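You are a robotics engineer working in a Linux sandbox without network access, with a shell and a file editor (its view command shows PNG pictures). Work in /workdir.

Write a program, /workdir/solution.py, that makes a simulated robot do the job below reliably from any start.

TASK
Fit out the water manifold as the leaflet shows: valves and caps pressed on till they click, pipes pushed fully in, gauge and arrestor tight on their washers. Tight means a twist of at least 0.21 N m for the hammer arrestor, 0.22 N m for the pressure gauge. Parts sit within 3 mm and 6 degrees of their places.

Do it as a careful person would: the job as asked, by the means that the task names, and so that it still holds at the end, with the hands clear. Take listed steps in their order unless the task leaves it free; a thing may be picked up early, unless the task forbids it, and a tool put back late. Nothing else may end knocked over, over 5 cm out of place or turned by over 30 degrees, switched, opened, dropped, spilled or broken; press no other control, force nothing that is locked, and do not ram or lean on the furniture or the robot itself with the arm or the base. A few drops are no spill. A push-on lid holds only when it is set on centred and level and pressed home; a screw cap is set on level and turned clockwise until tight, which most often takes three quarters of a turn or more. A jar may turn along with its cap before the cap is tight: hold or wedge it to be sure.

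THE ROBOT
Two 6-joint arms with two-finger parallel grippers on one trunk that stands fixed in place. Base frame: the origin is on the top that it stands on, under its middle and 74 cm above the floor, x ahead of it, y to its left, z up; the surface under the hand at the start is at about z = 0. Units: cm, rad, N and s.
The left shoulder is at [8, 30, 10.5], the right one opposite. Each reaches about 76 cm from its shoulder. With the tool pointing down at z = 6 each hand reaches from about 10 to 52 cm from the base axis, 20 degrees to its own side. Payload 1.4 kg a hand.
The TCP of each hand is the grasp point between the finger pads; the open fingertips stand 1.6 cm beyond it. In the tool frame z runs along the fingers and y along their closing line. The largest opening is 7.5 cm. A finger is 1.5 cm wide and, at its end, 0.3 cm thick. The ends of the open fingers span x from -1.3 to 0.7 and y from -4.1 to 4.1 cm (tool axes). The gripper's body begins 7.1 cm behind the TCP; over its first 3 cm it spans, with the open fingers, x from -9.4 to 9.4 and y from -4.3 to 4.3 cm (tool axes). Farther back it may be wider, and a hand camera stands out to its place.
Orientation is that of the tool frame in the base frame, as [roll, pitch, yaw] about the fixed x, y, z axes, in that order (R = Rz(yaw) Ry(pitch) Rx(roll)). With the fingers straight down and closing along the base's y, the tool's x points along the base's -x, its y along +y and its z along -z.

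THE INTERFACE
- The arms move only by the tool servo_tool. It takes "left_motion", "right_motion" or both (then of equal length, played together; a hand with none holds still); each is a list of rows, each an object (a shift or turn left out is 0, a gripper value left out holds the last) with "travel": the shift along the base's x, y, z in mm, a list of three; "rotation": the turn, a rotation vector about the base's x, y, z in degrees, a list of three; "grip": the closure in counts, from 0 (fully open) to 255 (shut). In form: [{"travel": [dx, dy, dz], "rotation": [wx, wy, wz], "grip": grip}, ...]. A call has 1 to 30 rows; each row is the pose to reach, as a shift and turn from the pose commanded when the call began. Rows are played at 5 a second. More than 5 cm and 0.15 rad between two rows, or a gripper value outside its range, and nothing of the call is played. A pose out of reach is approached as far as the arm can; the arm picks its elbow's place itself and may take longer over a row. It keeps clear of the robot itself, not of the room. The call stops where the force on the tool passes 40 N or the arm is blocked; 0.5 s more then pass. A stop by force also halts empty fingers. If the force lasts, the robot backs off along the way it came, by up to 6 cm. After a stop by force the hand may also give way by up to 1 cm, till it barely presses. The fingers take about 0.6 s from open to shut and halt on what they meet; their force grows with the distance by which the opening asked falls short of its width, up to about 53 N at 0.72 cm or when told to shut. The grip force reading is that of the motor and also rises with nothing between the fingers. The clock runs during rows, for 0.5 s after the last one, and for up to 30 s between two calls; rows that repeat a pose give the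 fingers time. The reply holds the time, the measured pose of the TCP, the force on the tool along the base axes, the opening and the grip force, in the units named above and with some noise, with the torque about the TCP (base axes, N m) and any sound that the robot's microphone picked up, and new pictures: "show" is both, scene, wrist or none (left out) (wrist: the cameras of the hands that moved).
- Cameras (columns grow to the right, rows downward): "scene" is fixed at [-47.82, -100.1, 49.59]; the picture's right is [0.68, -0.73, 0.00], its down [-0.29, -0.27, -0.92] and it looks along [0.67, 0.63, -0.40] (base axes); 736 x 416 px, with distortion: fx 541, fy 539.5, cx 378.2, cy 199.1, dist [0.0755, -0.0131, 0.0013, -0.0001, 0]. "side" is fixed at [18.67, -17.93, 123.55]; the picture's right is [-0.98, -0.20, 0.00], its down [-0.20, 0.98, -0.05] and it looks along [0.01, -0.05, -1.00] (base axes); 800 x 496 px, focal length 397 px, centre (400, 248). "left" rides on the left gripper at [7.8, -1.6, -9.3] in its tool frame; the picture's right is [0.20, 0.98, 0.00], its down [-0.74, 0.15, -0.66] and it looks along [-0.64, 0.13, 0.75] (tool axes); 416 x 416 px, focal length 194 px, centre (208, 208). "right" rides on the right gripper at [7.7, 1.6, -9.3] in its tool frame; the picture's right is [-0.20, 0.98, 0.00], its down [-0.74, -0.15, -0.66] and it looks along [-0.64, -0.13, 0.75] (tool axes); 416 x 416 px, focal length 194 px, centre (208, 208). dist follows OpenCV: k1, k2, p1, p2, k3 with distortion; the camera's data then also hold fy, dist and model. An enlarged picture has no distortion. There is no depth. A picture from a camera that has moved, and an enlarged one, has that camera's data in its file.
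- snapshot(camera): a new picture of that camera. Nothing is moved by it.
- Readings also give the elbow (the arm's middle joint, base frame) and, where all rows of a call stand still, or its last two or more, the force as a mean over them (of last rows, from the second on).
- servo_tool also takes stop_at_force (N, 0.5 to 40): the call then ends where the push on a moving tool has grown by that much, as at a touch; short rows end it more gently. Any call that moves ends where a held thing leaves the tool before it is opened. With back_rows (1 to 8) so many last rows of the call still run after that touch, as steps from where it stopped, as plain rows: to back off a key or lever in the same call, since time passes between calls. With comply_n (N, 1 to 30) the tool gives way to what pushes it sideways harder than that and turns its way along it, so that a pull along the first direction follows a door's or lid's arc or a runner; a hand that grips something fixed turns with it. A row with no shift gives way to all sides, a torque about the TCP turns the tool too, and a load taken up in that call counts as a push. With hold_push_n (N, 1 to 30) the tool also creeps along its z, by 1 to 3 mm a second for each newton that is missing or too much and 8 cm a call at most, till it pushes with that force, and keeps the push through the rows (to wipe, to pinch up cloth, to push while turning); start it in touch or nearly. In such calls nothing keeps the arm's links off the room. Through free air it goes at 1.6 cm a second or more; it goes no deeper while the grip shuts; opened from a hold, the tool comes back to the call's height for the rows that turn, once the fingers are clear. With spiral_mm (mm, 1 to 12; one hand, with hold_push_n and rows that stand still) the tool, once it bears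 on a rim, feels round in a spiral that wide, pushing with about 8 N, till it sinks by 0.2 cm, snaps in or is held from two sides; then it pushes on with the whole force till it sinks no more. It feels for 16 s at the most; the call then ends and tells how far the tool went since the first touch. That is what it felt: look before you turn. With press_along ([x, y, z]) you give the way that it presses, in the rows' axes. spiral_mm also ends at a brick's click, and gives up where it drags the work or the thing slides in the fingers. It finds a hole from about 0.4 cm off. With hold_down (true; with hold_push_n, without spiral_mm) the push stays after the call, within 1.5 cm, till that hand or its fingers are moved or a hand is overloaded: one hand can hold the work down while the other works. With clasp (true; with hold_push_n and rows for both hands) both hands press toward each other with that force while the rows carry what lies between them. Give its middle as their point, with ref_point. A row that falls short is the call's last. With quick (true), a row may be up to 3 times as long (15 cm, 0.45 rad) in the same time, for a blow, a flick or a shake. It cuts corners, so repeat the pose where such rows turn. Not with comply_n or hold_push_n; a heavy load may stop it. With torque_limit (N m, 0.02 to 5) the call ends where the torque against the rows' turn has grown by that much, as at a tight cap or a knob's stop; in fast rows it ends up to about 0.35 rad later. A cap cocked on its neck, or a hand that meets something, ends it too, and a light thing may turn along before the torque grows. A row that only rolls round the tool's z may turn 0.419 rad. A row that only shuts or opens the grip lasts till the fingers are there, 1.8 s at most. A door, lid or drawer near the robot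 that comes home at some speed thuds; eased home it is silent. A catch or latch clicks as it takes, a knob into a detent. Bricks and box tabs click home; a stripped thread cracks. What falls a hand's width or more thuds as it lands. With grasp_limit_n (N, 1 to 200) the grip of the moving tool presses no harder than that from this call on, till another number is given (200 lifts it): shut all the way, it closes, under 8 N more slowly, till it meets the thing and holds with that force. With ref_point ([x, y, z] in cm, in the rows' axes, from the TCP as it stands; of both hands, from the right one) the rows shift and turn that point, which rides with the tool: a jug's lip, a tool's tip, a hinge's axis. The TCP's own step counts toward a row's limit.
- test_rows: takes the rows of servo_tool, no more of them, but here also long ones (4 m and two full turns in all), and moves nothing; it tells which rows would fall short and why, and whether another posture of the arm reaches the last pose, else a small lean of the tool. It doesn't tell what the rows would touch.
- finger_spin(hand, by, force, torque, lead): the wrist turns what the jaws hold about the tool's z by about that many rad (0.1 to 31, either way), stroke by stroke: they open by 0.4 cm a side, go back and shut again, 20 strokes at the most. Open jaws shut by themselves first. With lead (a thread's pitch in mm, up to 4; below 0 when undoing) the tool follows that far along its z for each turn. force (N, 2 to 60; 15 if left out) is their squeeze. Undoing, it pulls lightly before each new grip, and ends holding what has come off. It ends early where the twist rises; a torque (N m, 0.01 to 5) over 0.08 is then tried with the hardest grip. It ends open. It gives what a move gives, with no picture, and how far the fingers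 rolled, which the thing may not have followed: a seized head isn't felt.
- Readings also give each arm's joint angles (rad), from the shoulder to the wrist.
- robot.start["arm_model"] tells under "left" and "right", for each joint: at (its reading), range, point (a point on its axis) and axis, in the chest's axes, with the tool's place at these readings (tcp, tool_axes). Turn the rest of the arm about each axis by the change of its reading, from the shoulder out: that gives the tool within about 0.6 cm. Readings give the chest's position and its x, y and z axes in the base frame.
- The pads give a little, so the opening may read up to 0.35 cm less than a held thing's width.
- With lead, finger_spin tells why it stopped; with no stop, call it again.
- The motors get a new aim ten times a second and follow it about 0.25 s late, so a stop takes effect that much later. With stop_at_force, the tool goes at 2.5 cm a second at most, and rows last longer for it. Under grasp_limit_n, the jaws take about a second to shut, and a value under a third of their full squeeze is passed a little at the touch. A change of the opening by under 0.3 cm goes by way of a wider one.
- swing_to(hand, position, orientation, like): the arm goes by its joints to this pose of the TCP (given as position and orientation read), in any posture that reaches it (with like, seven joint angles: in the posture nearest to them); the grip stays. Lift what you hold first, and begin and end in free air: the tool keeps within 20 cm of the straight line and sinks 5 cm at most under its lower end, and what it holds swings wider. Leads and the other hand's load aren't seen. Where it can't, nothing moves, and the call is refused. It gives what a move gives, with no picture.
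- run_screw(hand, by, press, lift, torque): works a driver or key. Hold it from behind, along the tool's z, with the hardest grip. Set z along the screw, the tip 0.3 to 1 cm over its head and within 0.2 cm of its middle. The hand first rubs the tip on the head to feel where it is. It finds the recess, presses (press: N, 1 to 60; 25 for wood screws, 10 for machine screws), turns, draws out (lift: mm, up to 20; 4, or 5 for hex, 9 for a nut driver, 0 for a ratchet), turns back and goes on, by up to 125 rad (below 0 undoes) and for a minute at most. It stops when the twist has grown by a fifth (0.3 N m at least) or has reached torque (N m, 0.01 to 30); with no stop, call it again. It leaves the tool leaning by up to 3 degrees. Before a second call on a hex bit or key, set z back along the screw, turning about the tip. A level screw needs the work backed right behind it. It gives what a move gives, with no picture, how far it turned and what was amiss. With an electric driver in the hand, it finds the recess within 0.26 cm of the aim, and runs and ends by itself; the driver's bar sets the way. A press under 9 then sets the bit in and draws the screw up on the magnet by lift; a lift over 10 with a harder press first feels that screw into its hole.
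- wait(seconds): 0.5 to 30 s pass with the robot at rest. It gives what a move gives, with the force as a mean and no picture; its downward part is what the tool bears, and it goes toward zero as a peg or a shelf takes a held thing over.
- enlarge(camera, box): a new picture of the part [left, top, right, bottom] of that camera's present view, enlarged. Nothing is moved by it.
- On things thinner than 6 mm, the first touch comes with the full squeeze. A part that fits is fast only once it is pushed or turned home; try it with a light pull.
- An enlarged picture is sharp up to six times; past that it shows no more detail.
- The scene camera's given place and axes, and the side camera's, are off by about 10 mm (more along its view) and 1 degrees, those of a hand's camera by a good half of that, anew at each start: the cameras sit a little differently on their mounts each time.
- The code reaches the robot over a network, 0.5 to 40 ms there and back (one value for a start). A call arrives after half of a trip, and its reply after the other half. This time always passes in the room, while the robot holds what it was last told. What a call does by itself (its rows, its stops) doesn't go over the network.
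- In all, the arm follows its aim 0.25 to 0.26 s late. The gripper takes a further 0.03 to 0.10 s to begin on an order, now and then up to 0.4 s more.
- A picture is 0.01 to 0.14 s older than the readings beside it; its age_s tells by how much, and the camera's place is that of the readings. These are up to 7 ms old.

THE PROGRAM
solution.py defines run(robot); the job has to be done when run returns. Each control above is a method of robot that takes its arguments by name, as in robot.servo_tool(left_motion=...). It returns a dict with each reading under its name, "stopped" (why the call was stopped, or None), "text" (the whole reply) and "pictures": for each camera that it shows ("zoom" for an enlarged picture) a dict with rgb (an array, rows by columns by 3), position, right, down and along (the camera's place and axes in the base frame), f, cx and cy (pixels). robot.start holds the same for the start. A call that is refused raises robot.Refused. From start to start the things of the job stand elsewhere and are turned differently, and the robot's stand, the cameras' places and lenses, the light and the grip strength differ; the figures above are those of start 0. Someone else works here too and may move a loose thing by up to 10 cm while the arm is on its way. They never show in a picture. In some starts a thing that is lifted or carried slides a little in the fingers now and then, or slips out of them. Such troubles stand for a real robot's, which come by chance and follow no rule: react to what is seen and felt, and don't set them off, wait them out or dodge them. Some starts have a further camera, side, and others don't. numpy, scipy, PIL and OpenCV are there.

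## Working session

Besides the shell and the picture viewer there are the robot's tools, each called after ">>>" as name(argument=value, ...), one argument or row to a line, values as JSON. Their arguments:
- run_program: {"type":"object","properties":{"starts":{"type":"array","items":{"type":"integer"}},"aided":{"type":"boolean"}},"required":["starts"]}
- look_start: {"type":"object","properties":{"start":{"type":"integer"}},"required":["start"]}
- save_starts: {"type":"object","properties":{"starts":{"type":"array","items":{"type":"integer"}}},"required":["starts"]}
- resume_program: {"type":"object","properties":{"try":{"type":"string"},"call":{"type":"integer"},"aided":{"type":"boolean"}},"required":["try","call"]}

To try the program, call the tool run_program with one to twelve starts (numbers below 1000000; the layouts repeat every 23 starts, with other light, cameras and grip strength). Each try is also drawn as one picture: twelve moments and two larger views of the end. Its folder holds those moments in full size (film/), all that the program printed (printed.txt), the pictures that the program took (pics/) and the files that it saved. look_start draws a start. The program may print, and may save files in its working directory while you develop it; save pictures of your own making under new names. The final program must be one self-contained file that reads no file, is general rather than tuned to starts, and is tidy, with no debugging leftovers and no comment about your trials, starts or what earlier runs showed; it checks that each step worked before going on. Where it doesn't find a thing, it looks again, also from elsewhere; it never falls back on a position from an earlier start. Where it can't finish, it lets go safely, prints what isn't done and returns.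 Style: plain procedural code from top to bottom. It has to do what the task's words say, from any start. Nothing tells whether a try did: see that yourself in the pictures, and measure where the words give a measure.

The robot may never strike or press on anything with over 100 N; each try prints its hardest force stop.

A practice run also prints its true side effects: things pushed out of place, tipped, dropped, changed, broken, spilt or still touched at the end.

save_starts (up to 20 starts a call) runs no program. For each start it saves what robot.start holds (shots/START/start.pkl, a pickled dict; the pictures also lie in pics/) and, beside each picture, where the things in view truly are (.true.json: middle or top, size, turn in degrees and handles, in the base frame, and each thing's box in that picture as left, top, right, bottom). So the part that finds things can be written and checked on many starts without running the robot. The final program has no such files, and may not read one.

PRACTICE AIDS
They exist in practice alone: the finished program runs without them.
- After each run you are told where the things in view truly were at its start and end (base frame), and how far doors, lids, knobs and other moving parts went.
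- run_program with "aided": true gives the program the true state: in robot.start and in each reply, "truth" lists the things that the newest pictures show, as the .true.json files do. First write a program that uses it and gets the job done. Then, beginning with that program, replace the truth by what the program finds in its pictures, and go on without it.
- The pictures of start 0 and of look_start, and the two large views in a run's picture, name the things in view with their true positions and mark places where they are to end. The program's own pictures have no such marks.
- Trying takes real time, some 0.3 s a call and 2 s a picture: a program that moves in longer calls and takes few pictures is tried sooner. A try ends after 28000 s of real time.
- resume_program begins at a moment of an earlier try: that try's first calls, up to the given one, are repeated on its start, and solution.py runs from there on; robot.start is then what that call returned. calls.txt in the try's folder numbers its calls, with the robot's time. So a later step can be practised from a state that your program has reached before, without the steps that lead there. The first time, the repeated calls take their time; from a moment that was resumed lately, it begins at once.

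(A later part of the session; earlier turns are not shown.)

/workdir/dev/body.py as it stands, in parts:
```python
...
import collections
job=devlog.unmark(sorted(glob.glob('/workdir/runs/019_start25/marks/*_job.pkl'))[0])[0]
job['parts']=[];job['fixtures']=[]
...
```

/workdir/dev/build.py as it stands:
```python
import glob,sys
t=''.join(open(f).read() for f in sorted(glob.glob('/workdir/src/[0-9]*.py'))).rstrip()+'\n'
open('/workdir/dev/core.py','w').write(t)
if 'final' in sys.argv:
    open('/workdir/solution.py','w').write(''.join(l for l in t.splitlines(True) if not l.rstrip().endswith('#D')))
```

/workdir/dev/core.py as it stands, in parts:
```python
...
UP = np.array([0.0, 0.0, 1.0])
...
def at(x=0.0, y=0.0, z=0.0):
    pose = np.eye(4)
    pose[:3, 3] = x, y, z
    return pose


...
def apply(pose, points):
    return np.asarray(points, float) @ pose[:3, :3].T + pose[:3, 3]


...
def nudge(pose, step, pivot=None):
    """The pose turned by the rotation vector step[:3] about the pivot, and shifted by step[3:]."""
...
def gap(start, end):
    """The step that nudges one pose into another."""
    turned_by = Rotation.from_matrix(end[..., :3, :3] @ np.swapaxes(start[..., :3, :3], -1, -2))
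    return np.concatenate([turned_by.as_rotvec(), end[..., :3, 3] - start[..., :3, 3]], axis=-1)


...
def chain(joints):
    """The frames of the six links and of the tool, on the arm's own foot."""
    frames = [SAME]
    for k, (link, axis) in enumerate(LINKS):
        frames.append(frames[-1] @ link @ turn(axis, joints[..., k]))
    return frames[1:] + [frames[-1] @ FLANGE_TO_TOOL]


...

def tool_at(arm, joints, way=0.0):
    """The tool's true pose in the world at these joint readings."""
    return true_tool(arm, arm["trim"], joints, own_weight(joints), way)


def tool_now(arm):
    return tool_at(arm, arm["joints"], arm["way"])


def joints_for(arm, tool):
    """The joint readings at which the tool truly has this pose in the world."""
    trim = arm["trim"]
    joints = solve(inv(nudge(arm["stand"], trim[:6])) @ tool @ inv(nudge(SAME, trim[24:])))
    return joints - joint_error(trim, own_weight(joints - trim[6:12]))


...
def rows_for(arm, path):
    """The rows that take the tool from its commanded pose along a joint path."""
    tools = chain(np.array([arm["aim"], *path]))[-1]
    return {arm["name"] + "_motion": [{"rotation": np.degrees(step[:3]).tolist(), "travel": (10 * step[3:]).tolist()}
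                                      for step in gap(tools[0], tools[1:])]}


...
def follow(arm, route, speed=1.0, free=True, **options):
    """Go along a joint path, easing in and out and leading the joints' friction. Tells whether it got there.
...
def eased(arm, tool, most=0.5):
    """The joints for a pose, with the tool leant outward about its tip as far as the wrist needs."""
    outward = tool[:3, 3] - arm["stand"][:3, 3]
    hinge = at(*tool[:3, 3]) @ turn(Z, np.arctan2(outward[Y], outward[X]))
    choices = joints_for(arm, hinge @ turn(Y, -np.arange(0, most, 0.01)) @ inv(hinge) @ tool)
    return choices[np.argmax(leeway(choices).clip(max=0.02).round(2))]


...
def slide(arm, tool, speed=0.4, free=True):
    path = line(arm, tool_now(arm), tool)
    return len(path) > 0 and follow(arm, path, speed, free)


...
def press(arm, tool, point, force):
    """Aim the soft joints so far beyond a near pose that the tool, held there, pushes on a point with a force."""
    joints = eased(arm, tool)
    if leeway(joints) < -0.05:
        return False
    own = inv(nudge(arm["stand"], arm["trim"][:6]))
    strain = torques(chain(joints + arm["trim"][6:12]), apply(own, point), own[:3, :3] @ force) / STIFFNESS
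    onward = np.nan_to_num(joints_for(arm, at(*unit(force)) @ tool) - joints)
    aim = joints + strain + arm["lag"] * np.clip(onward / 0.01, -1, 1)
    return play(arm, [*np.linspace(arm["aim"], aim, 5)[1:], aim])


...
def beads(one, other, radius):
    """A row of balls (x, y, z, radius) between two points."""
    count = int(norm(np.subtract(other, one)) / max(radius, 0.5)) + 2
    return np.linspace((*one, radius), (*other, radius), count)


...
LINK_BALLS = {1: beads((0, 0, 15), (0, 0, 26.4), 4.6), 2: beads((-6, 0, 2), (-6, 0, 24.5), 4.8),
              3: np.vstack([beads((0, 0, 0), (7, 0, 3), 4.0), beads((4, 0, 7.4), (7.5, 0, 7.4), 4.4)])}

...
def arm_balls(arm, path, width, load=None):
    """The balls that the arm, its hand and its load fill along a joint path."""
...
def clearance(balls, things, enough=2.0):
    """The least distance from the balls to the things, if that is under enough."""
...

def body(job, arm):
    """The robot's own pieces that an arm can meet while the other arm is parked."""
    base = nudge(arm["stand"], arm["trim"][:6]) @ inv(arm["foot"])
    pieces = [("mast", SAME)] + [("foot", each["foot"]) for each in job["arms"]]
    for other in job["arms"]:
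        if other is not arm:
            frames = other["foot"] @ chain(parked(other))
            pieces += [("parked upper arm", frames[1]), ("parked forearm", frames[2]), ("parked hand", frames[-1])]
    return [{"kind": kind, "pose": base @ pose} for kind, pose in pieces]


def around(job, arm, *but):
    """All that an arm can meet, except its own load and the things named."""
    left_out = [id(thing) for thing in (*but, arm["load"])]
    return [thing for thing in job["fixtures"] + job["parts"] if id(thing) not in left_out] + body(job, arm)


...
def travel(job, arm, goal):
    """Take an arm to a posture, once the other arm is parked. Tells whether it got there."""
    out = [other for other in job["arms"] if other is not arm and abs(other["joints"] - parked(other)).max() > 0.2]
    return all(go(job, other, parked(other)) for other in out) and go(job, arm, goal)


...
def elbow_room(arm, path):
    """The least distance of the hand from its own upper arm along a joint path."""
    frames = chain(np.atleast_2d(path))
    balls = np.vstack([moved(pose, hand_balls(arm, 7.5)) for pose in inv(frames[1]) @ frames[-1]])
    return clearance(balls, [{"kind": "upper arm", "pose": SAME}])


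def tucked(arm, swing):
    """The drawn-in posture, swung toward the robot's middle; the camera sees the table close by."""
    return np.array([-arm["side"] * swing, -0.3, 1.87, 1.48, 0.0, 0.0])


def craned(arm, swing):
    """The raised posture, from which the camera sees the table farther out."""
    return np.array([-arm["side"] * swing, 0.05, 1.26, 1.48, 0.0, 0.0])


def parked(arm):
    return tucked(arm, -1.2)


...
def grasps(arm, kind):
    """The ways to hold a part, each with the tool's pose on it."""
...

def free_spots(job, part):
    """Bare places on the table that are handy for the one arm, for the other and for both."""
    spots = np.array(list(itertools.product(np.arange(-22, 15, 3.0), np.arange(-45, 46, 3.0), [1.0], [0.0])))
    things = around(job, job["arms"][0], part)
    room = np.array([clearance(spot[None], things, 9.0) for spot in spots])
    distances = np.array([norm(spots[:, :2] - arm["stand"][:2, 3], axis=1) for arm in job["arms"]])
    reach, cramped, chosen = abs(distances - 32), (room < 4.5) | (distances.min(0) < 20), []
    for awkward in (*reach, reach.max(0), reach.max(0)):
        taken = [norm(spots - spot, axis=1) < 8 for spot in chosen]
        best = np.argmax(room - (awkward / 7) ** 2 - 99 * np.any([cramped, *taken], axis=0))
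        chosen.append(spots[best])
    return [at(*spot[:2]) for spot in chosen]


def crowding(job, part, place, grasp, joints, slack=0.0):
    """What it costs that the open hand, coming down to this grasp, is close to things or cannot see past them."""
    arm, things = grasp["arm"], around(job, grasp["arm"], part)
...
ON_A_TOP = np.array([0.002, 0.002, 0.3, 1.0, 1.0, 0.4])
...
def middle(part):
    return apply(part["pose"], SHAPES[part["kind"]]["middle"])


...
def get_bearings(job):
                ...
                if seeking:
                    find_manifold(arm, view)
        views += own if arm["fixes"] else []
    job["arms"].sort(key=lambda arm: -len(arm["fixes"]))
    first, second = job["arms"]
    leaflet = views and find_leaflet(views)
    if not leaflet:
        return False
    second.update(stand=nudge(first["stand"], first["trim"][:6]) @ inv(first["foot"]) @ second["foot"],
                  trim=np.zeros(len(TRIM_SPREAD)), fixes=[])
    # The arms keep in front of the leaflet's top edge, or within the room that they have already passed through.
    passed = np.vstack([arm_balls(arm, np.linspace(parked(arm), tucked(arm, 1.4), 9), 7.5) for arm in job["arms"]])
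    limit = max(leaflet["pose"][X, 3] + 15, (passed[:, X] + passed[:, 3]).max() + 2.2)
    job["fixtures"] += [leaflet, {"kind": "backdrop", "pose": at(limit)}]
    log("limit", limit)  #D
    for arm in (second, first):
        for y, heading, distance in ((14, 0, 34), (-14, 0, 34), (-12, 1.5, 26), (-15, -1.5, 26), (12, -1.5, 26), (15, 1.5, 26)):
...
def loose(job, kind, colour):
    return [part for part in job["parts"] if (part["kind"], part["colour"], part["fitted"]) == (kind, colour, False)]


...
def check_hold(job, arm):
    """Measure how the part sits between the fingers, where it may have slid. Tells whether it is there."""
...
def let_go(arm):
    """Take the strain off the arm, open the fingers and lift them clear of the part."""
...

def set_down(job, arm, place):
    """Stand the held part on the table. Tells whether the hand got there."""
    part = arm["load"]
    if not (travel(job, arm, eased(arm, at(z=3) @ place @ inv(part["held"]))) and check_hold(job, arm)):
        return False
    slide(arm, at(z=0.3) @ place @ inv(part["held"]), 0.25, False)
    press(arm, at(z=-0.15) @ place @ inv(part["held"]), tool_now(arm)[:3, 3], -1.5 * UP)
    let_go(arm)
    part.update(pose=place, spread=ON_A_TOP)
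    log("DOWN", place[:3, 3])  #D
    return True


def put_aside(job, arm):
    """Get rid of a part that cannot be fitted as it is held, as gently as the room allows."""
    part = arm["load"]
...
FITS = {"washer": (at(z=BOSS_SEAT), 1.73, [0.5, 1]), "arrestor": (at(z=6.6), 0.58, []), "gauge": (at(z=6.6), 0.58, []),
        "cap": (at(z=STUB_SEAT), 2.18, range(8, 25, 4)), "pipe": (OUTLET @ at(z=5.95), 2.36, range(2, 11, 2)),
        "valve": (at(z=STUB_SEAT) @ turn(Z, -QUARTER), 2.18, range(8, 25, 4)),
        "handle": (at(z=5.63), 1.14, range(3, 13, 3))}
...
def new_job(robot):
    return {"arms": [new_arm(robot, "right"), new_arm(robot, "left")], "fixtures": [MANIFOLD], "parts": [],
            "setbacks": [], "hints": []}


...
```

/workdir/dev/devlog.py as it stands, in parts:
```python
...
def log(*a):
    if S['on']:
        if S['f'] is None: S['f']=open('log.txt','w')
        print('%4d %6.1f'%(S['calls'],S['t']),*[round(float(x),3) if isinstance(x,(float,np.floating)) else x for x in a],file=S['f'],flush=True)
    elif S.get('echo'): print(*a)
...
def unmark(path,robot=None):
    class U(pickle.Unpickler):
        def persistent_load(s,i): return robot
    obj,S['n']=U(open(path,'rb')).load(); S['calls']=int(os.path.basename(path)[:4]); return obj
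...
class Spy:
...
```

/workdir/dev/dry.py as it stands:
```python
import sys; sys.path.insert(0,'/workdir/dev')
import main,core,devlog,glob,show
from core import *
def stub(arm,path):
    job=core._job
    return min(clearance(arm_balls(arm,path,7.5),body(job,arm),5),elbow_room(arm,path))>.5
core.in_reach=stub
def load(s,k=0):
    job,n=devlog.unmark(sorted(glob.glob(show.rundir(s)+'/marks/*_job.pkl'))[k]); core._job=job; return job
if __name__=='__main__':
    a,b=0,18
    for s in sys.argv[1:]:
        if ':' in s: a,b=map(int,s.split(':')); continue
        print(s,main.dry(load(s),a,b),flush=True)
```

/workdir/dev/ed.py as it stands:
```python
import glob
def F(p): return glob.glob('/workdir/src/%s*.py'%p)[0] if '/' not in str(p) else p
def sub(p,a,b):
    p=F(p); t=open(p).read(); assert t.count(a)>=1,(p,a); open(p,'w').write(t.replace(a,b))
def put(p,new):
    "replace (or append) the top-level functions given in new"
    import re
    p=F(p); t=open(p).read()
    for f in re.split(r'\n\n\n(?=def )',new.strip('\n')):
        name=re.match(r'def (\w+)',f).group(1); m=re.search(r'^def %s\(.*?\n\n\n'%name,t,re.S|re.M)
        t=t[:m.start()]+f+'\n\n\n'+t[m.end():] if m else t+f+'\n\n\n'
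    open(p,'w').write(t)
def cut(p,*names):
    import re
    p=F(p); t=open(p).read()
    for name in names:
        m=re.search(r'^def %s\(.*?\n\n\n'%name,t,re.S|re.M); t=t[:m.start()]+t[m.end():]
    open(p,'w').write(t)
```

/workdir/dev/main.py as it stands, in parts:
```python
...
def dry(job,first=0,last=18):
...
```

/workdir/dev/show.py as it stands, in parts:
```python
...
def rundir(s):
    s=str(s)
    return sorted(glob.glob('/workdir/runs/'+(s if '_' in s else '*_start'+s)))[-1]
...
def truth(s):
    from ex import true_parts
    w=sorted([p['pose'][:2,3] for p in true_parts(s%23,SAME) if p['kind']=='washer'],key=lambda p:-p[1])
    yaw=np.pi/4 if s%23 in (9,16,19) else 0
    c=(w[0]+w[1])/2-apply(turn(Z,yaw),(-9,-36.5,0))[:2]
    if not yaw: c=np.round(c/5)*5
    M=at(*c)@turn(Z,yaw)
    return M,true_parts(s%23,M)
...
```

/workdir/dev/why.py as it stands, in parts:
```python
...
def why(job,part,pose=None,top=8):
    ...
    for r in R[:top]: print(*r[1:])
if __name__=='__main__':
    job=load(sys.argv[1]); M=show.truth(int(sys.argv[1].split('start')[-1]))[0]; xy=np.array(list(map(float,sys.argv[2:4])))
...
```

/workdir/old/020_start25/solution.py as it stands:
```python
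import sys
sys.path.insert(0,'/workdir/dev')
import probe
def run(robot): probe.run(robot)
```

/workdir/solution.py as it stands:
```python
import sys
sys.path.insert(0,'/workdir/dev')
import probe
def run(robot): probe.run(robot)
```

View /workdir/v/a.png

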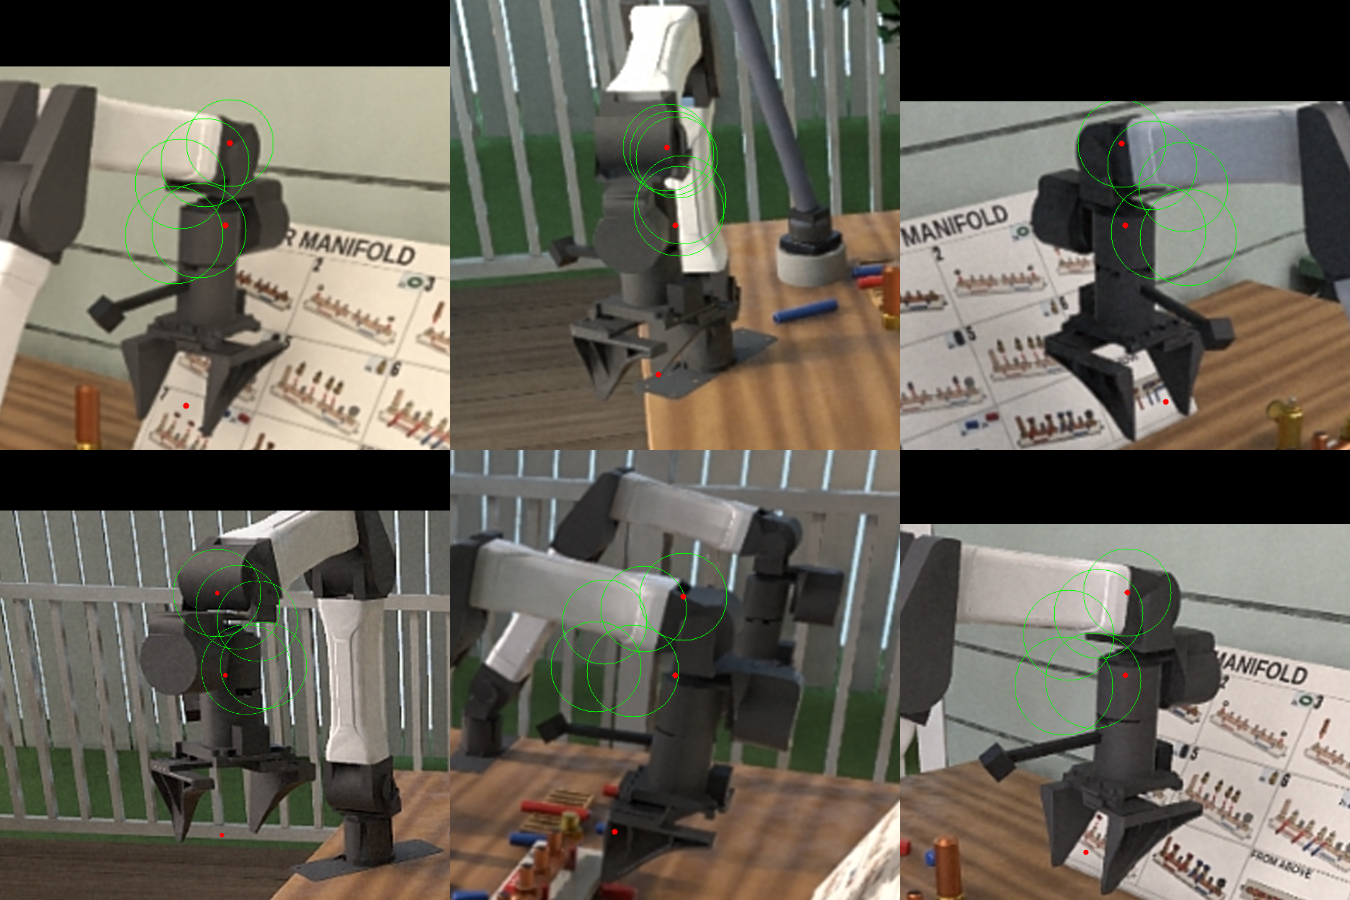

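```bash
cd /workdir && python - <<'EOF'
import sys; sys.path.insert(0,'dev')
from ed import *
sub(60,'''np.vstack([beads((0, 0, 0), (7, 0, 3), 4.0), beads((4, 0, 7.4), (7.5, 0, 7.4), 4.4)])}''','''np.vstack([beads((0, 0, 0), (-4.5, 0, 4.8), 4.2), beads((0, 0, 7.4), (-4.8, 0, 7.4), 4.1)])}''')
EOF
python dev/build.py; python - <<'EOF'
import sys; sys.path.insert(0,'/workdir/dev')
from show import *
import json
for s in range(23):
    M,P=truth(s); print(s,[tuple(middle(p)[:2].round(1).tolist()) for p in P if p['kind']=='pipe' and middle(p)[2]>1.2],[tuple(middle(p)[:2].round(1).tolist()) for p in P if p['kind']=='washer'][:1],end='; ')
print({t['name'] for t in json.load(open('shots/3/pics/000_side.true.json'))['things']})
EOF
cat src/35_colour.py | head -80
```

```text
0 [(-5.5, 39.5)] [(-9.0, -33.4)]; 1 [] [(-9.0, -33.4)]; 2 [(-5.5, 35.5), (-6.2, 41.5)] [(-9.0, -33.4)]; 3 [(-5.5, 35.5)] [(-9.0, -33.6)]; 4 [] [(-9.0, -33.4)]; 5 [(-5.5, 31.5)] [(-9.0, -33.4)]; 6 [(-5.5, 43.5), (-5.5, 35.5), (-5.5, 39.5)] [(-9.0, -33.4)]; 7 [(-5.5, 39.5)] [(-9.1, -33.7)]; 8 [(-6.2, 35.5), (-5.5, 31.5)] [(-9.0, -33.4)]; 9 [(-5.5, 35.8), (-5.5, 39.7)] [(-9.0, -33.2)]; 10 [(-5.5, 35.5), (-5.5, 39.5)] [(-9.0, -33.4)]; 11 [(-5.5, 35.5)] [(-9.0, -33.4)]; 12 [(-5.5, 39.5)] [(-9.1, -33.4)]; 13 [(-5.5, 35.5), (-5.5, 39.5)] [(-9.0, -33.4)]; 14 [(-5.5, 39.5)] [(-9.0, -33.4)]; 15 [(-5.5, 39.5)] [(-9.0, -33.4)]; 16 [(-5.7, 39.4)] [(-9.1, -33.5)]; 17 [(-5.5, 35.5), (-4.6, 41.5)] [(-9.0, -33.4)]; 18 [(-5.5, 39.5)] [(-9.0, -33.4)]; 19 [(-5.5, 35.6), (-5.5, 39.5)] [(-9.0, -33.4)]; 20 [(-5.5, 35.5), (-5.5, 39.5)] [(-9.0, -33.4)]; 21 [(-5.5, 35.5), (-5.5, 39.5)] [(-9.0, -33.4)]; 22 [(-4.4, 35.4)] [(-9.0, -33.4)]; {'blue pipe', 'red pipe', 'blue tee handle', 'fiber washer', 'blanking cap', 'stop valve', 'red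 tee handle'}
# ---------------------------------------------------------------- telling things by colour

# The two tones between which each paint varies with the light, reckoned from the tone of the table.
PAINTS = {"wood": ((-0.09, -0.15, -0.05), (0.03, 0.06, 0.0)), "white": ((-0.24, -0.28, 0.1), (-0.25, -0.3, -0.06)),
          "black": ((-0.2, -0.28, -0.3), (-0.24, -0.32, -0.13)), "brass": ((-0.16, 0.15, 0.03), (0.22, 1.1, -0.06)),
          "copper": ((0.06, -0.07, 0.03), (0.45, 0.48, -0.05)), "red": ((0.55, -0.25, 0.0), (1.05, -0.17, 0.0)),
          "blue": ((-0.45, -0.7, -0.06), (-0.85, -1.0, -0.09)), "green": ((-0.42, 0.08, -0.02), (-0.75, 0.1, -0.02))}
CODE = dict(zip(PAINTS, itertools.count()), air=0)
UNSEEN = len(PAINTS)


def tones(view):
    """For each pixel two measures of its hue and, with little weight, one of its brightness."""
    red, green, blue = cv2.split(np.log(cv2.GaussianBlur(view["rgb"].astype(np.float32), (0, 0), 0.8) + 6))
    return np.dstack([red - green, green - blue, 0.15 * np.maximum(red, green)])


def silhouette(view, things, margin=0):
    """A picture of the things with the code of its paint on each piece, and UNSEEN around them."""
    drawn = np.full(view["rgb"].shape[:2], UNSEEN, np.uint8)
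    for thing in things:
        to_camera = inv(view["eye"]) @ thing["pose"]
        for piece in sorted(SHAPES[thing["kind"]]["pieces"], key=lambda p: -norm(apply(to_camera, p["middle"]))):
            local = apply(to_camera, piece["dots"])
            if (local[:, Z] > 1).any():
                corners = cv2.convexHull(np.round(8 * pixels(view, local[local[:, Z] > 1])).astype(np.int32))
                code = CODE.get(piece["paint"], CODE[thing.get("colour") or "black"])
                cv2.fillConvexPoly(drawn, corners, code, shift=3)
                if margin:
                    cv2.polylines(drawn, [corners], True, code, 2 * margin, shift=3)
    return drawn


def paints(view, known):
    """The code of the paint at each pixel; UNSEEN on the hand and on the known things."""
    if "paints" not in view:
        tone, misfits = tones(view) - view["table"], []
        for one, other in np.float32(list(PAINTS.values())):
            share = ((tone - one) @ (other - one) / np.sum((other - one) ** 2)).clip(0, 1)
            misfits.append(norm(tone - one - share[..., None] * (other - one), axis=2))
        view["paints"] = np.argmin(misfits, axis=0).astype(np.uint8)
    return np.where(silhouette(view, hand_in(view) + known, 2) == UNSEEN, view["paints"], UNSEEN)


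def on_level(view, pixel, level):
    """The point at that height which a pixel shows; very far off if it looks over the horizon."""
    ray = view["eye"][:3, :3] @ np.r_[(pixel - view["centre"]) / view["f"], 1]
    return view["eye"][:3, 3] + ray * (level - view["eye"][Z, 3]) / min(ray[Z], -1e-3)


def patches(view, painted, paint):
    """The places on the table of the patches of one paint that have about a part's size, largest first."""
    mask = cv2.morphologyEx(np.uint8(painted == CODE[paint]), cv2.MORPH_OPEN, np.ones((2, 2)))
    _, _, stats, middles = cv2.connectedComponentsWithStats(cv2.morphologyEx(mask, cv2.MORPH_CLOSE, np.ones((5, 5))))
    found = []
    for k in 1 + np.argsort(-stats[1:, cv2.CC_STAT_AREA]):
        point = on_level(view, middles[k], 1.5)
        depth = apply(inv(view["eye"]), point)[Z]
        if stats[k, cv2.CC_STAT_AREA] > 10 and 1 < stats[k, cv2.CC_STAT_AREA] * (depth / view["f"]) ** 2 < 90:
            found.append(point)
    return found


def likeness(view, poses, probes):
    """For each pose, how many more of its probes (x, y, z, paint code) match the picture than not."""
    painted = np.pad(paints(view, []), 1, constant_values=UNSEEN)
    to_camera = inv(view["eye"]) @ poses
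    spots = pixels(view, probes[:, :3] @ to_camera[:, :3, :3].transpose(0, 2, 1) + to_camera[:, None, :3, 3])
    column, row = (spots + 1.5).clip(0, len(painted) - 1).astype(int).T
    seen = painted[row, column].T
    return 2 * (seen == probes[:, 3]).sum(1) - (seen != UNSEEN).sum(1)


def probe_grid(paint, xs, ys, z):
    return [(x, y, z, CODE[paint]) for x in xs for y in ys]
```

```bash
cd /workdir && python - <<'EOF'
import sys; sys.path.insert(0,'dev')
from ed import *
put(65,'''def free_spots(job, part):
    """Bare places on the table that are handy for the one arm, for the other and for both.

    The strip in line with the manifold is left out: the racks there look just like the table.
    """
    across = np.r_[np.arange(-23, -14, 2.0), np.arange(2, 17, 2.0)]
    spots = np.array(list(itertools.product(across, np.arange(-45, 46, 3.0), [1.0], [0.0])))
    things = around(job, job["arms"][0], part)
    room = np.array([clearance(spot[None], things, 9.0) for spot in spots])
    distances = np.array([norm(spots[:, :2] - arm["stand"][:2, 3], axis=1) for arm in job["arms"]])
    reach, cramped, chosen = abs(distances - 32), (room < 4.5) | (distances.min(0) < 20), []
    for awkward in (*reach, reach.max(0), reach.max(0)):
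        taken = [norm(spots - spot, axis=1) < 8 for spot in chosen]
        best = np.argmax(room - (awkward / 7) ** 2 - 99 * np.any([cramped, *taken], axis=0))
        chosen.append(spots[best])
    return [at(*spot[:2]) for spot in chosen]''')
put(60,'''def body(job, arm):
    """The robot's own pieces that an arm can meet while the other arm is parked."""
    base = np.mean([(footing(each) @ inv(each["foot"]))[:3, 3] for each in job["arms"]], axis=0)
    pieces = [("mast", at(*base - footing(arm)[:3, 3]) @ footing(arm))] + [("foot", footing(each)) for each in job["arms"]]
    for other in job["arms"]:
        if other is not arm:
            frames = footing(other) @ chain(parked(other))
            pieces += [("parked upper arm", frames[1]), ("parked forearm", frames[2]), ("parked hand", frames[-1])]
    return [{"kind": kind, "pose": pose} for kind, pose in pieces]''')
for n in (40,60): sub(n,'nudge(arm["stand"], arm["trim"][:6])','footing(arm)')
sub(40,'inv(nudge(arm["stand"], trim[:6])) @ tool','inv(footing(arm)) @ tool')
sub(75,'nudge(first["stand"], first["trim"][:6])','footing(first)')
sub(40,'''def tool_at(arm''','''def footing(arm):
    """Where the arm's foot stands in the world."""
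    return nudge(arm["stand"], arm["trim"][:6])


def tool_at(arm''')
put(78,'''def set_down(job, arm, place):
    """Stand the held part on the table. Tells whether it came down on it; if not, the hand keeps it."""
    part = arm["load"]
    if not (travel(job, arm, eased(arm, at(z=3) @ place @ inv(part["held"]))) and check_hold(job, arm)):
        return False
    tool = place @ inv(part["held"])
    slide(arm, at(z=0.3) @ tool, 0.25, False)
    press(arm, at(z=-0.15) @ tool, tool[:3, 3], -1.5 * UP)
    log("DOWN", place[:3, 3], gap(tool, tool_now(arm)))  #D
    if tool_now(arm)[Z, 3] > tool[Z, 3] + 0.6:
        slide(arm, at(z=3) @ tool)
        return False
    let_go(arm)
    part.update(pose=place, spread=ON_A_TOP)
    return True''')
EOF
grep -n 'trim"\]\[:6\]' src/*; python dev/build.py; python - <<'EOF'
import sys; sys.path.insert(0,'/workdir/dev')
from why import *; from show import *
job=load('32'); devlog.S['echo']=True
M=truth(32)[0]
print(main.dry(job,16,17))
part=min(job['parts'],key=lambda p:norm(apply(M,middle(p))[:2]-(30,19)))
print(part['kind'],part['fitted'],part['pose'],[apply(M,s[:3,3])[:2] for s in free_spots(job,part)])
print([(p['kind'],p['colour']) for p in job['parts'] if not p['fitted']])
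why(job,part,at(y=-9.3)@FITS['valve'][0]@FITS['handle'][0],4)
EOF
```

```text
src/40_arm.py:72:    return nudge(arm["stand"], arm["trim"][:6])
plan handle 42 2 [np.float64(6.308037650878245)] right [0.77 2.79] [ 1.01  1.07  0.64  1.18 -0.43 -0.85  0.24  0.35  1.42  1.15  0.43  0.97]
DRY 16:r6
1:MISSING 16:r6
washer True [[ 1.    0.    0.    0.  ]
 [ 0.    1.    0.   21.5 ]
 [ 0.    0.    1.    5.45]
 [ 0.    0.    0.    1.  ]] [array([ 39.07, -41.88]), array([29.17, 11.86]), array([18.56,  5.49]), array([12.2 , 11.86])]
[('handle', 'blue')]
right 3.2 1.42 [(0.86, 'valve'), (1.26, 'pipe'), (1.53, 'limit')] [0.15 0.56 1.12 1.32 0.47 1.16]
right 3.2 1.42 [(0.86, 'valve'), (1.26, 'pipe'), (1.53, 'limit')] [0.15 0.56 1.12 1.32 0.47 1.16]
right 3.2 1.42 [(0.79, 'valve'), (1.19, 'pipe'), (1.2, 'handle')] [0.05 0.54 1.14 1.21 0.08 0.32]
right 3.2 1.42 [(0.79, 'valve'), (1.19, 'pipe'), (1.2, 'handle')] [0.05 0.54 1.14 1.21 0.08 0.32]
```

```bash
cd /workdir && python - <<'EOF'
import sys; sys.path.insert(0,'/workdir/dev')
from why import *; from show import *
job=load('32'); devlog.S['echo']=True
M=truth(32)[0]
print(main.dry(job,16,17))
part=loose(job,'handle','blue')[0]; print(part['pose'])
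why(job,part,None,5)
EOF
```

```text
plan handle 42 2 [np.float64(6.308037650878245)] right [0.77 2.79] [ 1.01  1.07  0.64  1.18 -0.43 -0.85  0.24  0.35  1.42  1.15  0.43  0.97]
DRY 16:r6
1:MISSING 16:r6
[[-0.95 -0.32  0.    6.71]
 [ 0.32 -0.95 -0.   11.32]
 [ 0.   -0.    1.    0.18]
 [ 0.    0.    0.    1.  ]]
right 4.0 0.8 [(-0.73, 'manifold'), (-0.6, 'handle'), (-0.19, 'valve')] [ 0.65  0.63  1.41  1.19 -0.01 -1.37]
left 4.0 0.8 [(-0.87, 'manifold'), (-0.39, 'floor'), (0.14, 'valve')] [-0.84  0.43  1.94 -0.15  0.2   0.24]
right 4.0 0.8 [(-0.87, 'manifold'), (-0.68, 'limit'), (-0.38, 'floor')] [0.8  0.81 1.24 1.53 0.82 2.07]
right 4.0 0.8 [(-0.89, 'manifold'), (0.09, 'floor'), (1.19, 'limit')] [ 0.83  0.83  1.25  1.36  0.48 -1.13]
right 4.0 0.8 [(-0.89, 'manifold'), (0.21, 'handle'), (0.25, 'valve')] [ 0.72  0.68  1.37  1.23  0.16 -1.29]
```

```bash
cd /workdir && cat > dev/dry.py <<'EOF'
import sys; sys.path.insert(0,'/workdir/dev')
import main,core,devlog,glob,show
from core import *
def stub(arm,path):
    job=core._job
    return min(clearance(arm_balls(arm,path,7.5),body(job,arm),5),elbow_room(arm,path))>.3
core.in_reach=stub
def load(s,k=0):
    if s[0]=='L':
        job=load('019_start25'); n=int(s[1:]); M,P=show.truth(n); rng=np.random.default_rng(n)
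        for a in job['arms']:
            a['stand']=inv(M)@a['foot']@at(rng.uniform(-2,2)*(n>22)); a['trim']=a['trim']*0; a['trim'][9:12]=rng.normal(0,.04,3)*(n>22); a['joints']=a['aim']=parked(a)
        job['parts']=[dict(p,colour=p['colour'] if p['colour'] in('red','blue') else '',fitted=False,spread=ON_A_TOP) for p in P]
        job['fixtures'][1]['pose']=at(24); job['fixtures'][2]['pose']=at(40)
    else: job,n=devlog.unmark(sorted(glob.glob(show.rundir(s)+'/marks/*_job.pkl'))[k])
    core._job=job; return job
if __name__=='__main__':
    a,b=0,18
    for s in sys.argv[1:]:
        if ':' in s: a,b=map(int,s.split(':')); continue
        print(s,main.dry(load(s),a,b).replace('2:MISSING 3:MISSING ',''),flush=True)
EOF
cat > dev/dryall <<'EOF'
#!/bin/bash
# dryall FROM TO [range]
cd /workdir; python dev/dry.py $3 $(for i in $(seq $1 2 $2); do echo L$i; done) > v/d1.txt 2>&1 & python dev/dry.py $3 $(for i in $(seq $(($1+1)) 2 $2); do echo L$i; done) > v/d2.txt 2>&1; wait
sort -V v/d1.txt v/d2.txt | sed -E 's/ [0-9]+:[rl][0-9][rl]?(\([0-9]+s\))?\b//g; s/\([0-9]+s\)//g'
EOF
chmod +x dev/dryall; time dev/dryall 0 22
```

```text
L0 9:r16r 11:r15
L1 9:r16r
L2 15:NONE
L3 13:l11r 15:NONE 16:NONE 17:NONE
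L4 15:r10
L5 5:r14 11:r15 15:r11
L6 9:r19r 11:r15
L7 9:r17r
L8 15:r10
L9 0:r13 1:r16 5:r16r 8:r10r 9:r17r 17:NONE
L10
L11
L12 15:l10r
L13 3:MISSING 5:MISSING 9:r16r 13:l10r
L14 15:l12r
L15 9:r15r 13:l13r
L16 0:r10 1:r16 5:r10 8:r20r 9:NONE 12:r10 13:l30r 17:NONE
L17
L18 9:NONE 11:NONE 15:r10
L19 0:r10 1:r20 7:r11 9:NONE 15:NONE 17:r12
L20 0:r10 13:NONE
L21 15:r21
L22 5:r11r
real	5m47.404s
user	11m17.438s
sys	0m0.098s
```

```bash
cd /workdir && cat > dev/none.py <<'EOF'
import sys; sys.path.insert(0,'/workdir/dev')
from why import *
nm=main.next_move
def spy(job,L,goal):
    p,m=nm(job,L,goal)
    if m is None:
        for p in L:
            print('--',p['kind'],middle(p),p['pose'][:2,0 if p['kind']!='pipe' else 2]); why(job,p,None,2)
        print('goal'); why(job,p,goal,1)
    return p,m
main.next_move=spy
for a in sys.argv[1:]:
    s,i,j=a.split(':'); print(s); print(main.dry(load(s),int(i),int(j)))
EOF
python dev/none.py L2:14:16 L3:14:17 L16:16:18 > v/d1.txt & python dev/none.py L18:6:12 L19:14:16 L20:12:14 > v/d2.txt; wait; cat v/d1.txt v/d2.txt
```

```text
L2
-- handle [ 6.5 26.4  0.9] [ 0.28 -0.96]
right 4.0 0.8 [(0.11, 'floor'), (0.32, 'arrestor'), (0.4, 'limit')] [ 0.65  0.92  0.93  1.43 -0.06  0.36]
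right 4.0 0.8 [(-0.19, 'arrestor'), (0.15, 'floor'), (1.68, 'manifold')] [0.7  0.55 1.51 0.91 0.07 0.42]
goal
right 4.0 0.8 [(1.7, 'valve'), (2.0, 'elbow'), (2.94, 'limit')] [ 0.15 -0.11  1.89  1.18  0.03  0.15]
2:MISSING 3:MISSING 14:r2 15:NONE
L3
-- handle [ 7.7 15.2  0.9] [-0.99  0.1 ]
right 1.6 0.8 [(-0.0, 'floor'), (0.26, 'limit'), (1.1, 'handle')] [ 0.33  0.83  1.16  1.45 -0.15  0.41]
right 4.0 0.8 [(-0.47, 'manifold'), (0.25, 'floor'), (0.86, 'arrestor')] [ 0.55  0.45  1.67  1.    0.   -0.92]
goal
right 4.0 0.8 [(1.7, 'valve'), (2.0, 'elbow'), (2.94, 'limit')] [ 0.15 -0.11  1.89  1.18  0.03  0.15]
-- handle [-13.8   9.9   0.9] [-0.09 -1.  ]
left 1.6 0.8 [(-0.64, 'pipe'), (-0.07, 'pipe'), (0.08, 'floor')] [-1.36  0.83  1.03  0.91  0.1   0.28]
right 4.0 0.8 [(-0.85, 'elbow'), (0.01, 'floor'), (0.08, 'foot')] [ 1.35 -0.67  2.74  0.95  0.7   1.39]
-- handle [-7.1  6.7  0.9] [-0.92 -0.39]
right 4.0 0.8 [(-1.31, 'pipe'), (-1.22, 'pipe'), (-0.89, 'manifold')] [ 0.79 -0.08  2.4   1.12  0.64  2.06]
left 4.0 0.8 [(-1.31, 'pipe'), (-1.23, 'pipe'), (-0.9, 'manifold')] [-1.28  0.7   1.39  0.33 -0.07 -0.08]
goal
right 4.0 0.8 [(1.13, 'valve'), (1.4, 'limit'), (1.71, 'valve')] [-0.14  0.05  1.74  1.33  0.   -0.14]
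2:MISSING 3:MISSING 14:r4 15:NONE 16:NONE
L16
-- handle [28.69 23.75  0.9 ] [-0.6  0.8]
right 1.6 0.8 [(-0.17, 'floor'), (-0.15, 'limit'), (0.79, 'leaflet')] [ 1.08  1.25  0.53  1.06  0.65 -2.01]
left 1.6 0.8 [(-0.18, 'leaflet'), (0.01, 'floor'), (2.0, 'elbow')] [-0.38  0.24  2.1   0.1  -0.16 -0.19]
goal
right 1.6 0.8 [(0.69, 'valve'), (1.26, 'pipe'), (2.0, 'elbow')] [0.09 0.52 1.12 1.26 0.27 0.84]
2:MISSING 3:MISSING 16:r3 17:NONE
L18
-- valve [ 33.2  -20.4    3.38] [-0.28 -0.96]
right 0.8 0.95 [(-1.01, 'leaflet'), (2.0, 'elbow'), (2.66, 'floor')] [-0.52  0.97  0.82  0.59 -0.84 -0.69]
right 0.8 0.95 [(-1.12, 'leaflet'), (0.24, 'floor'), (2.0, 'elbow')] [-0.55  0.89  1.13  0.17 -0.97 -0.55]
goal
right 0.8 0.95 [(2.0, 'elbow'), (2.72, 'valve'), (3.0, 'arrestor')] [-0.34 -0.21  1.98  1.04  0.15  0.42]
-- pipe [ 3.  26.4  0.8] [1. 0.]
left 1.6 0.95 [(-0.39, 'manifold'), (0.15, 'floor'), (0.99, 'arrestor')] [-0.79  0.87  0.98  1.27  0.   -0.79]
right 1.6 0.95 [(-0.4, 'manifold'), (0.15, 'floor'), (1.74, 'arrestor')] [ 0.67  0.65  1.37  1.11 -0.    0.67]
goal
right 1.6 0.95 [(2.0, 'elbow'), (2.5, 'limit'), (2.52, 'valve')] [ 0.46 -0.32  2.19  1.23  0.31  0.43]
2:MISSING 3:MISSING 6:r3 7:r3 8:r6 9:NONE 10:r3 11:NONE(20s)
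L19
-- handle [-7.52 14.34  0.9 ] [0.31 0.95]
right 4.0 0.8 [(-0.57, 'floor'), (-0.44, 'pipe'), (0.59, 'manifold')] [ 0.65 -0.63  2.9  -0.01  0.14  0.12]
right 4.0 0.8 [(-1.07, 'pipe'), (0.03, 'floor'), (0.25, 'valve')] [ 0.6  -0.32  2.56  0.37  0.07  0.11]
goal
right 4.0 0.8 [(1.7, 'valve'), (2.0, 'elbow'), (2.3, 'limit')] [ 0.35  0.32  1.4   1.25 -0.08 -0.43]
2:MISSING 3:MISSING 14:r2 15:NONE
L20
-- pipe [ 3.7 27.1  0.8] [ 0.97 -0.22]
left 1.6 0.95 [(-0.18, 'manifold'), (0.15, 'floor'), (2.0, 'elbow')] [-0.13  0.34  1.84  0.95 -0.    0.1 ]
left 1.6 0.95 [(-0.23, 'manifold'), (0.01, 'floor'), (1.36, 'arrestor')] [-0.14  0.51  1.64  1.15 -0.02  0.09]
goal
right 1.6 0.95 [(2.0, 'elbow'), (2.51, 'pipe'), (2.52, 'valve')] [ 0.75 -0.23  2.13  0.92 -0.07  0.79]
2:MISSING 3:MISSING 12:l3 13:NONE(20s)
```

```bash
cd /workdir && python - <<'EOF'
import sys; sys.path.insert(0,'/workdir/dev')
from why import *
for L in ('L16','L19'):
    job=load(L); a=job['arms'][0]; M=show.truth(int(L[1:]))[0]
    for p in loose(job,'valve',''):
        T=inv(footing(a))@p['pose']; r=norm(T[:2,3])
        if r>66:
            print(L,T[:2,3],r,'outlet vs radial',np.degrees(np.arctan2(-T[1,1],-T[0,1])-np.arctan2(T[1,3],T[0,3]))); why(job,p,None,3)
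print(sorted({round(np.degrees(np.arccos(-g['pose'][2,2]))*np.sign(-g['pose'][2,0])) for g in grasps(a,'valve') if g['width']<1}))
for s in (16,39,19):
    import json
    print(s,[t['centre'] for t in json.load(open(f'shots/{s}/pics/000_side.true.json'))['things'] if 'valve' in t['name']])
EOF
```

```text
L16 [ 72.42 -25.98] 76.93673599249371 outlet vs radial 152.73371288449462
L16 [68.46 -9.4 ] 69.10056454257622 outlet vs radial -80.18099477250453
right 0.8 0.95 [(0.24, 'floor'), (0.54, 'cap'), (2.0, 'elbow')] [0.01 1.1  0.76 0.14 0.71 0.32]
right 0.8 0.95 [(-1.29, 'manifold'), (0.24, 'floor'), (2.0, 'elbow')] [-0.18  0.92  1.15 -0.17 -0.21 -0.08]
right 0.8 0.95 [(-1.47, 'manifold'), (2.0, 'elbow'), (2.66, 'floor')] [-0.18  1.02  0.8   0.25 -0.18 -0.11]
L19 [70.76 -8.3 ] 71.2431715830557 outlet vs radial 94.68969645875252
right 0.8 0.95 [(0.46, 'manifold'), (0.52, 'limit'), (2.0, 'elbow')] [-0.14  1.22  0.41  0.43 -0.09 -0.05]
right 0.8 0.95 [(-1.29, 'manifold'), (0.24, 'floor'), (2.0, 'elbow')] [-0.14  1.01  0.96 -0.09 -0.1  -0.04]
[-20, -10, 0, 10, 20, 30, 40, 60, 70, 80, 90, 100]
16 [[77.6, -55.1, 3.4], [53.3, -47.9, 3.4], [36.6, -45.5, 3.4], [74.5, -40.6, 3.4]]
39 [[77.6, -55.1, 3.4], [53.3, -47.9, 3.4], [36.6, -45.5, 3.4], [74.5, -40.6, 3.4]]
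19 [[76.8, -37.1, 3.4], [34.8, -32.0, 3.4], [60.3, -59.9, 3.4], [53.8, -19.0, 3.4]]
```

```bash
cd /workdir && grep -B2 -A1 "can't take" runs/019_start32/log.txt | sed -E 's/ +/ /g' | cut -c1-260 | head -24
```

```text
 226 217.8 plan washer 600 38 [np.float64(11.791032678940393)] right [2.35 1.83] [-0.53 1.07 0.77 0.86 -0.75 -0.83 0.47 0.1 2.1 0.81 -0.86 -1.25]
 226 217.8 travel right [-0.53 1.07 0.65 0.98 -0.75 -0.83] [ 0.66 21.83 3.16]
 227 224.6 >> servo_tool right hand out of reach, approached as far as the arm can: row 20 (row 20: the arm can't take that pose from this posture; short by 0.5 cm and 0.07 rad)
 228 226.5 follow 6 miss [ 1. 87. -62. 80. -9. -7.] way [-0. -0. 0. -0. -0. 0.] lag [ 4. 7. 8. 8. 10. 7.] [ 5.8 -2.6 -0.8] 0.05
--
 338 310.6 plan washer 804 61 [np.float64(25.608763028339226), np.float64(inf), np.float64(inf), np.float64(inf)] right [18.43 1.3 ] [-0.31 0.92 0.99 0.67 0.28 0.4 0.58 -0.02 2.15 0.67 -0.59 -0.84]
 338 310.6 travel right [-0.31 0.91 0.91 0.75 0.28 0.4 ] [ 0. 15.94 2.14]
 339 316.2 >> servo_tool right hand out of reach, approached as far as the arm can: row 15 (row 15: the arm can't take that pose from this posture; short by 0.8 cm and 0.122 rad)
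 340 317.9 follow 5 miss [ 2. 19. -20. 40. 11. 3.] way [-0. -1. 0. -0. 0. -0.] lag [ 4. 8. 8. 8. 12. 8.] [ 4.6 -1.3 0.9] 0.02
```

```bash
cd /workdir && grep -A2 "^2 " old/020_start25/log.txt | cut -c1-900; grep -h "can't take" runs/019_start*/log.txt | sed -E 's/ +/ /g' | cut -c1-220 | head
```

```text
2 0.53 0.25 every row is in reach
0 -2.4 -2.68 right hand would fall short: row 21, 22, 23, 24, 25, 26, 27, 28, 29, 30 (row 21: joint 1 at its end (1 is at the shoulder); short by 0.6 cm and 0.0 rad; no clear posture reaches the last pose from here; it does with the tool turned by [0.175, 0.087, -0.175] rad about the base axes)
 227 224.6 >> servo_tool right hand out of reach, approached as far as the arm can: row 20 (row 20: the arm can't take that pose from this posture; short by 0.5 cm and 0.07 rad)
 339 316.2 >> servo_tool right hand out of reach, approached as far as the arm can: row 15 (row 15: the arm can't take that pose from this posture; short by 0.8 cm and 0.122 rad)
```

```bash
cd /workdir && cat > dev/probe2.py <<'EOF'
import os; os.environ['OPENBLAS_NUM_THREADS']='1'
import pickle,devlog
from core import *
def test(arm,path):
    try: return arm['robot'].test_rows(**rows_for(arm,path))['text']
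    except arm['robot'].Refused as e: return 'REFUSED '+str(e)
def Q(e,sw=-.9,p=2.0,j5=0,j6=0):
    sh=1.15-(e-.24)/2; return np.array([sw,sh,e,p-sh-e,j5,j6])
def run(robot):
    robot=devlog.Spy(robot); job=new_job(robot); arm=job['arms'][0]
    follow(arm,[craned(arm,0),tucked(arm,0),parked(arm)])
    for e in (1.2,1.9,1.2,1.9,1.5): follow(arm,[Q(e)],.6)
    for e in (.3,.4,.55,.7,.9):
        for d in (.03,.06,.12,.24):
            es=np.arange(e,1.5,d)[::-1]
            if len(es)>26: es=np.r_[np.linspace(1.45,es[-22],4),es[-22:]]
            log('T',e,d,len(es),test(arm,[Q(x) for x in es])[:150])
    for e in (.35,.55):
        base=[Q(x) for x in e+(1.45-e)*np.linspace(1,0,20)**2]
        for name,dq in (('swing',[.06,0,0,0,0,0]),('j5',[0,0,0,0,.13,0]),('j4',[0,0,0,.13,0,0]),('sh',[0,-.06,0,0,0,0]),('back',[0,-.12,.24,-.12,0,0])):
            log('T2',e,name,test(arm,base+[Q(e)+k*np.array(dq) for k in range(1,7)])[:150])
    for e in (1.0,.8,.65,.55,.45,.38,.33,.38,.45,.55,.65,.8,1.0):
        ok=follow(arm,[Q(e)],.2,False); log('AT',e,ok,(1000*(arm['joints']-Q(e))).round(),gap(chain(Q(e))[-1],chain(arm['joints'])[-1]))
EOF
cat > solution.py <<'EOF'
import sys
sys.path.insert(0,'/workdir/dev')
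from probe2 import run
EOF
```

```text
(no output)
```

>>> run_program(
  starts=[25],
)

```text
start 25: the program ran to its end; ended at 44 s after 49 calls; force stops 0; side effects: none; picture: runs/021_start25/film.png
truly, at the start (base frame, cm): red tee handle middle [36.5, -3.6, 0.9], turned -74.0 degrees; red pipe middle [35.6, 7.2, 0.8], turned -68.0 degrees; red tee handle middle [47.8, -3.7, 0.9], turned -123.0 degrees; red pipe middle [24.5, 5.5, 1.8], turned -90.0 degrees; blue tee handle middle [28.4, 21.7, 0.9], turned -54.0 degrees; blue pipe middle [23.8, 11.5, 1.8], turned -90.0 degrees; blue tee handle middle [34.3, 17.6, 0.9], turned 125.0 degrees; blue pipe middle [13.3, -1.4, 0.8], turned -85.0 degrees; fiber washer middle [21.0, -63.4, 1.8], turned -90.0 degrees; fiber washer middle [21.0, -69.6, 1.8], turned -90.0 degrees; stop valve middle [36.9, -38.0, 3.4], turned 170.0 degrees; stop valve middle [9.4, -62.6, 3.4], turned -133.0 degrees; stop valve middle [23.6, -42.9, 3.4], turned 103.0 degrees; stop valve middle [37.9, -54.0, 3.4], turned -174.0 degrees; blanking cap middle [14.7, -42.2, 1.4], turned 120.0 degrees; blanking cap middle [17.4, -51.7, 1.4], turned -101.0 degrees
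truly, at the end (base frame, cm): red tee handle middle [36.5, -3.6, 0.9], turned -74.0 degrees; red pipe middle [35.6, 7.2, 0.8], turned -68.0 degrees; red tee handle middle [47.8, -3.7, 0.9], turned -123.0 degrees; red pipe middle [24.5, 5.5, 1.8], turned -90.0 degrees; blue tee handle middle [28.4, 21.7, 0.9], turned -54.0 degrees; blue pipe middle [23.8, 11.5, 1.8], turned -90.0 degrees; blue tee handle middle [34.3, 17.6, 0.9], turned 125.0 degrees; blue pipe middle [13.3, -1.4, 0.8], turned -85.0 degrees; fiber washer middle [21.0, -63.4, 1.8], turned -90.0 degrees; fiber washer middle [21.0, -69.6, 1.8], turned -90.0 degrees; stop valve middle [36.9, -38.0, 3.4], turned 170.0 degrees; stop valve middle [9.4, -62.6, 3.4], turned -133.0 degrees; stop valve middle [23.6, -42.9, 3.4], turned 103.0 degrees; stop valve middle [37.9, -54.0, 3.4], turned -174.0 degrees; blanking cap middle [14.7, -42.2, 1.4], turned 120.0 degrees; blanking cap middle [17.4, -51.7, 1.4], turned -101.0 degrees
```

```bash
cd /workdir && W=200 dev/lg 25 | sed "s/right hand would fall short//; s/the arm can't take that pose from this posture/CANT/"
```

```text
 7 18.1 T 0.3 0.03 26 every row is in reach
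 8 18.1 T 0.3 0.06 20 every row is in reach
 9 18.1 T 0.3 0.12 10 every row is in reach
 10 18.1 T 0.3 0.24 5 every row is in reach
 11 18.1 T 0.4 0.03 26 every row is in reach
 12 18.1 T 0.4 0.06 19 every row is in reach
 13 18.1 T 0.4 0.12 10 every row is in reach
 14 18.1 T 0.4 0.24 5 every row is in reach
 15 18.1 T 0.55 0.03 26 every row is in reach
 16 18.1 T 0.55 0.06 16 every row is in reach
 17 18.1 T 0.55 0.12 8 every row is in reach
 18 18.1 T 0.55 0.24 4 every row is in reach
 19 18.1 T 0.7 0.03 26 every row is in reach
 20 18.1 T 0.7 0.06 14 every row is in reach
 21 18.1 T 0.7 0.12 7 every row is in reach
 22 18.1 T 0.7 0.24 4 every row is in reach
 23 18.1 T 0.9 0.03 20 every row is in reach
 24 18.1 T 0.9 0.06 10 every row is in reach
 25 18.1 T 0.9 0.12 5 every row is in reach
 26 18.1 T 0.9 0.24 3 every row is in reach
 27 18.1 T2 0.35 swing every row is in reach
 28 18.1 T2 0.35 j5 every row is in reach
 29 18.1 T2 0.35 j4 every row is in reach
 30 18.1 T2 0.35 sh every row is in reach
 31 18.1 T2 0.35 back every row is in reach
 32 18.1 T2 0.55 swing every row is in reach
 33 18.1 T2 0.55 j5 every row is in reach
 34 18.1 T2 0.55 j4 every row is in reach
 35 18.1 T2 0.55 sh every row is in reach
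 36 18.1 T2 0.55 back every row is in reach
 37 21.7 AT 1.0 True [3. 5. -9. 3. 2. -1.] [-0. 0. 0. 0.18 0.02 0.06]
 38 23.8 AT 0.8 True [-2. -8. 20. -17. -0. -0.] [-0. -0. -0. -0.09 -0.05 -0.04]
 39 25.9 AT 0.65 True [2. 1. 1. -8. 1. 0.] [-0. -0. 0. 0.14 -0.02 0.03]
 40 27.9 AT 0.55 True [-2. 9. -21. 12. -2. 1.] [0. -0. -0. -0.05 -0.1 0.11]
 41 29.6 AT 0.45 True [-1. 8. -21. 7. -1. -0.] [-0. -0. -0. 0.02 -0.09 0.22]
 42 31.1 AT 0.38 True [3. -5. 18. -11. -1. -0.] [0. 0. 0. 0.19 0.12 -0.21]
 43 32.8 AT 0.33 True [-2. 6. -13. 10. 2. 0.] [0. 0. -0. -0.16 -0.08 -0.06]
 44 34.5 AT 0.38 True [2. -18. 58. -37. 1. -0.] [0. 0. 0. 0.14 0.04 -0.61]
 45 36.1 AT 0.45 True [-2. -6. 11. 17. 1. 0.] [0.02 0.01 -0. -0.33 0.18 -0.42]
 46 37.8 AT 0.55 True [2. 0. 15. -9. -3. 0.] [0.01 0. 0. 0.14 0.1 -0.51]
 47 39.5 AT 0.65 True [-2. 10. 3. -5. 2. 0.] [0.01 0.01 -0. -0.07 -0.19 -0.72]
 48 41.4 AT 0.8 True [2. 10. 1. -0. -1. 0.] [0.01 0.01 0. 0.17 0.07 -0.68]
 49 43.5 AT 1.0 True [-2. 2. 19. -15. 2. 0.] [0. 0. -0. -0.17 -0.09 -0.66]
```

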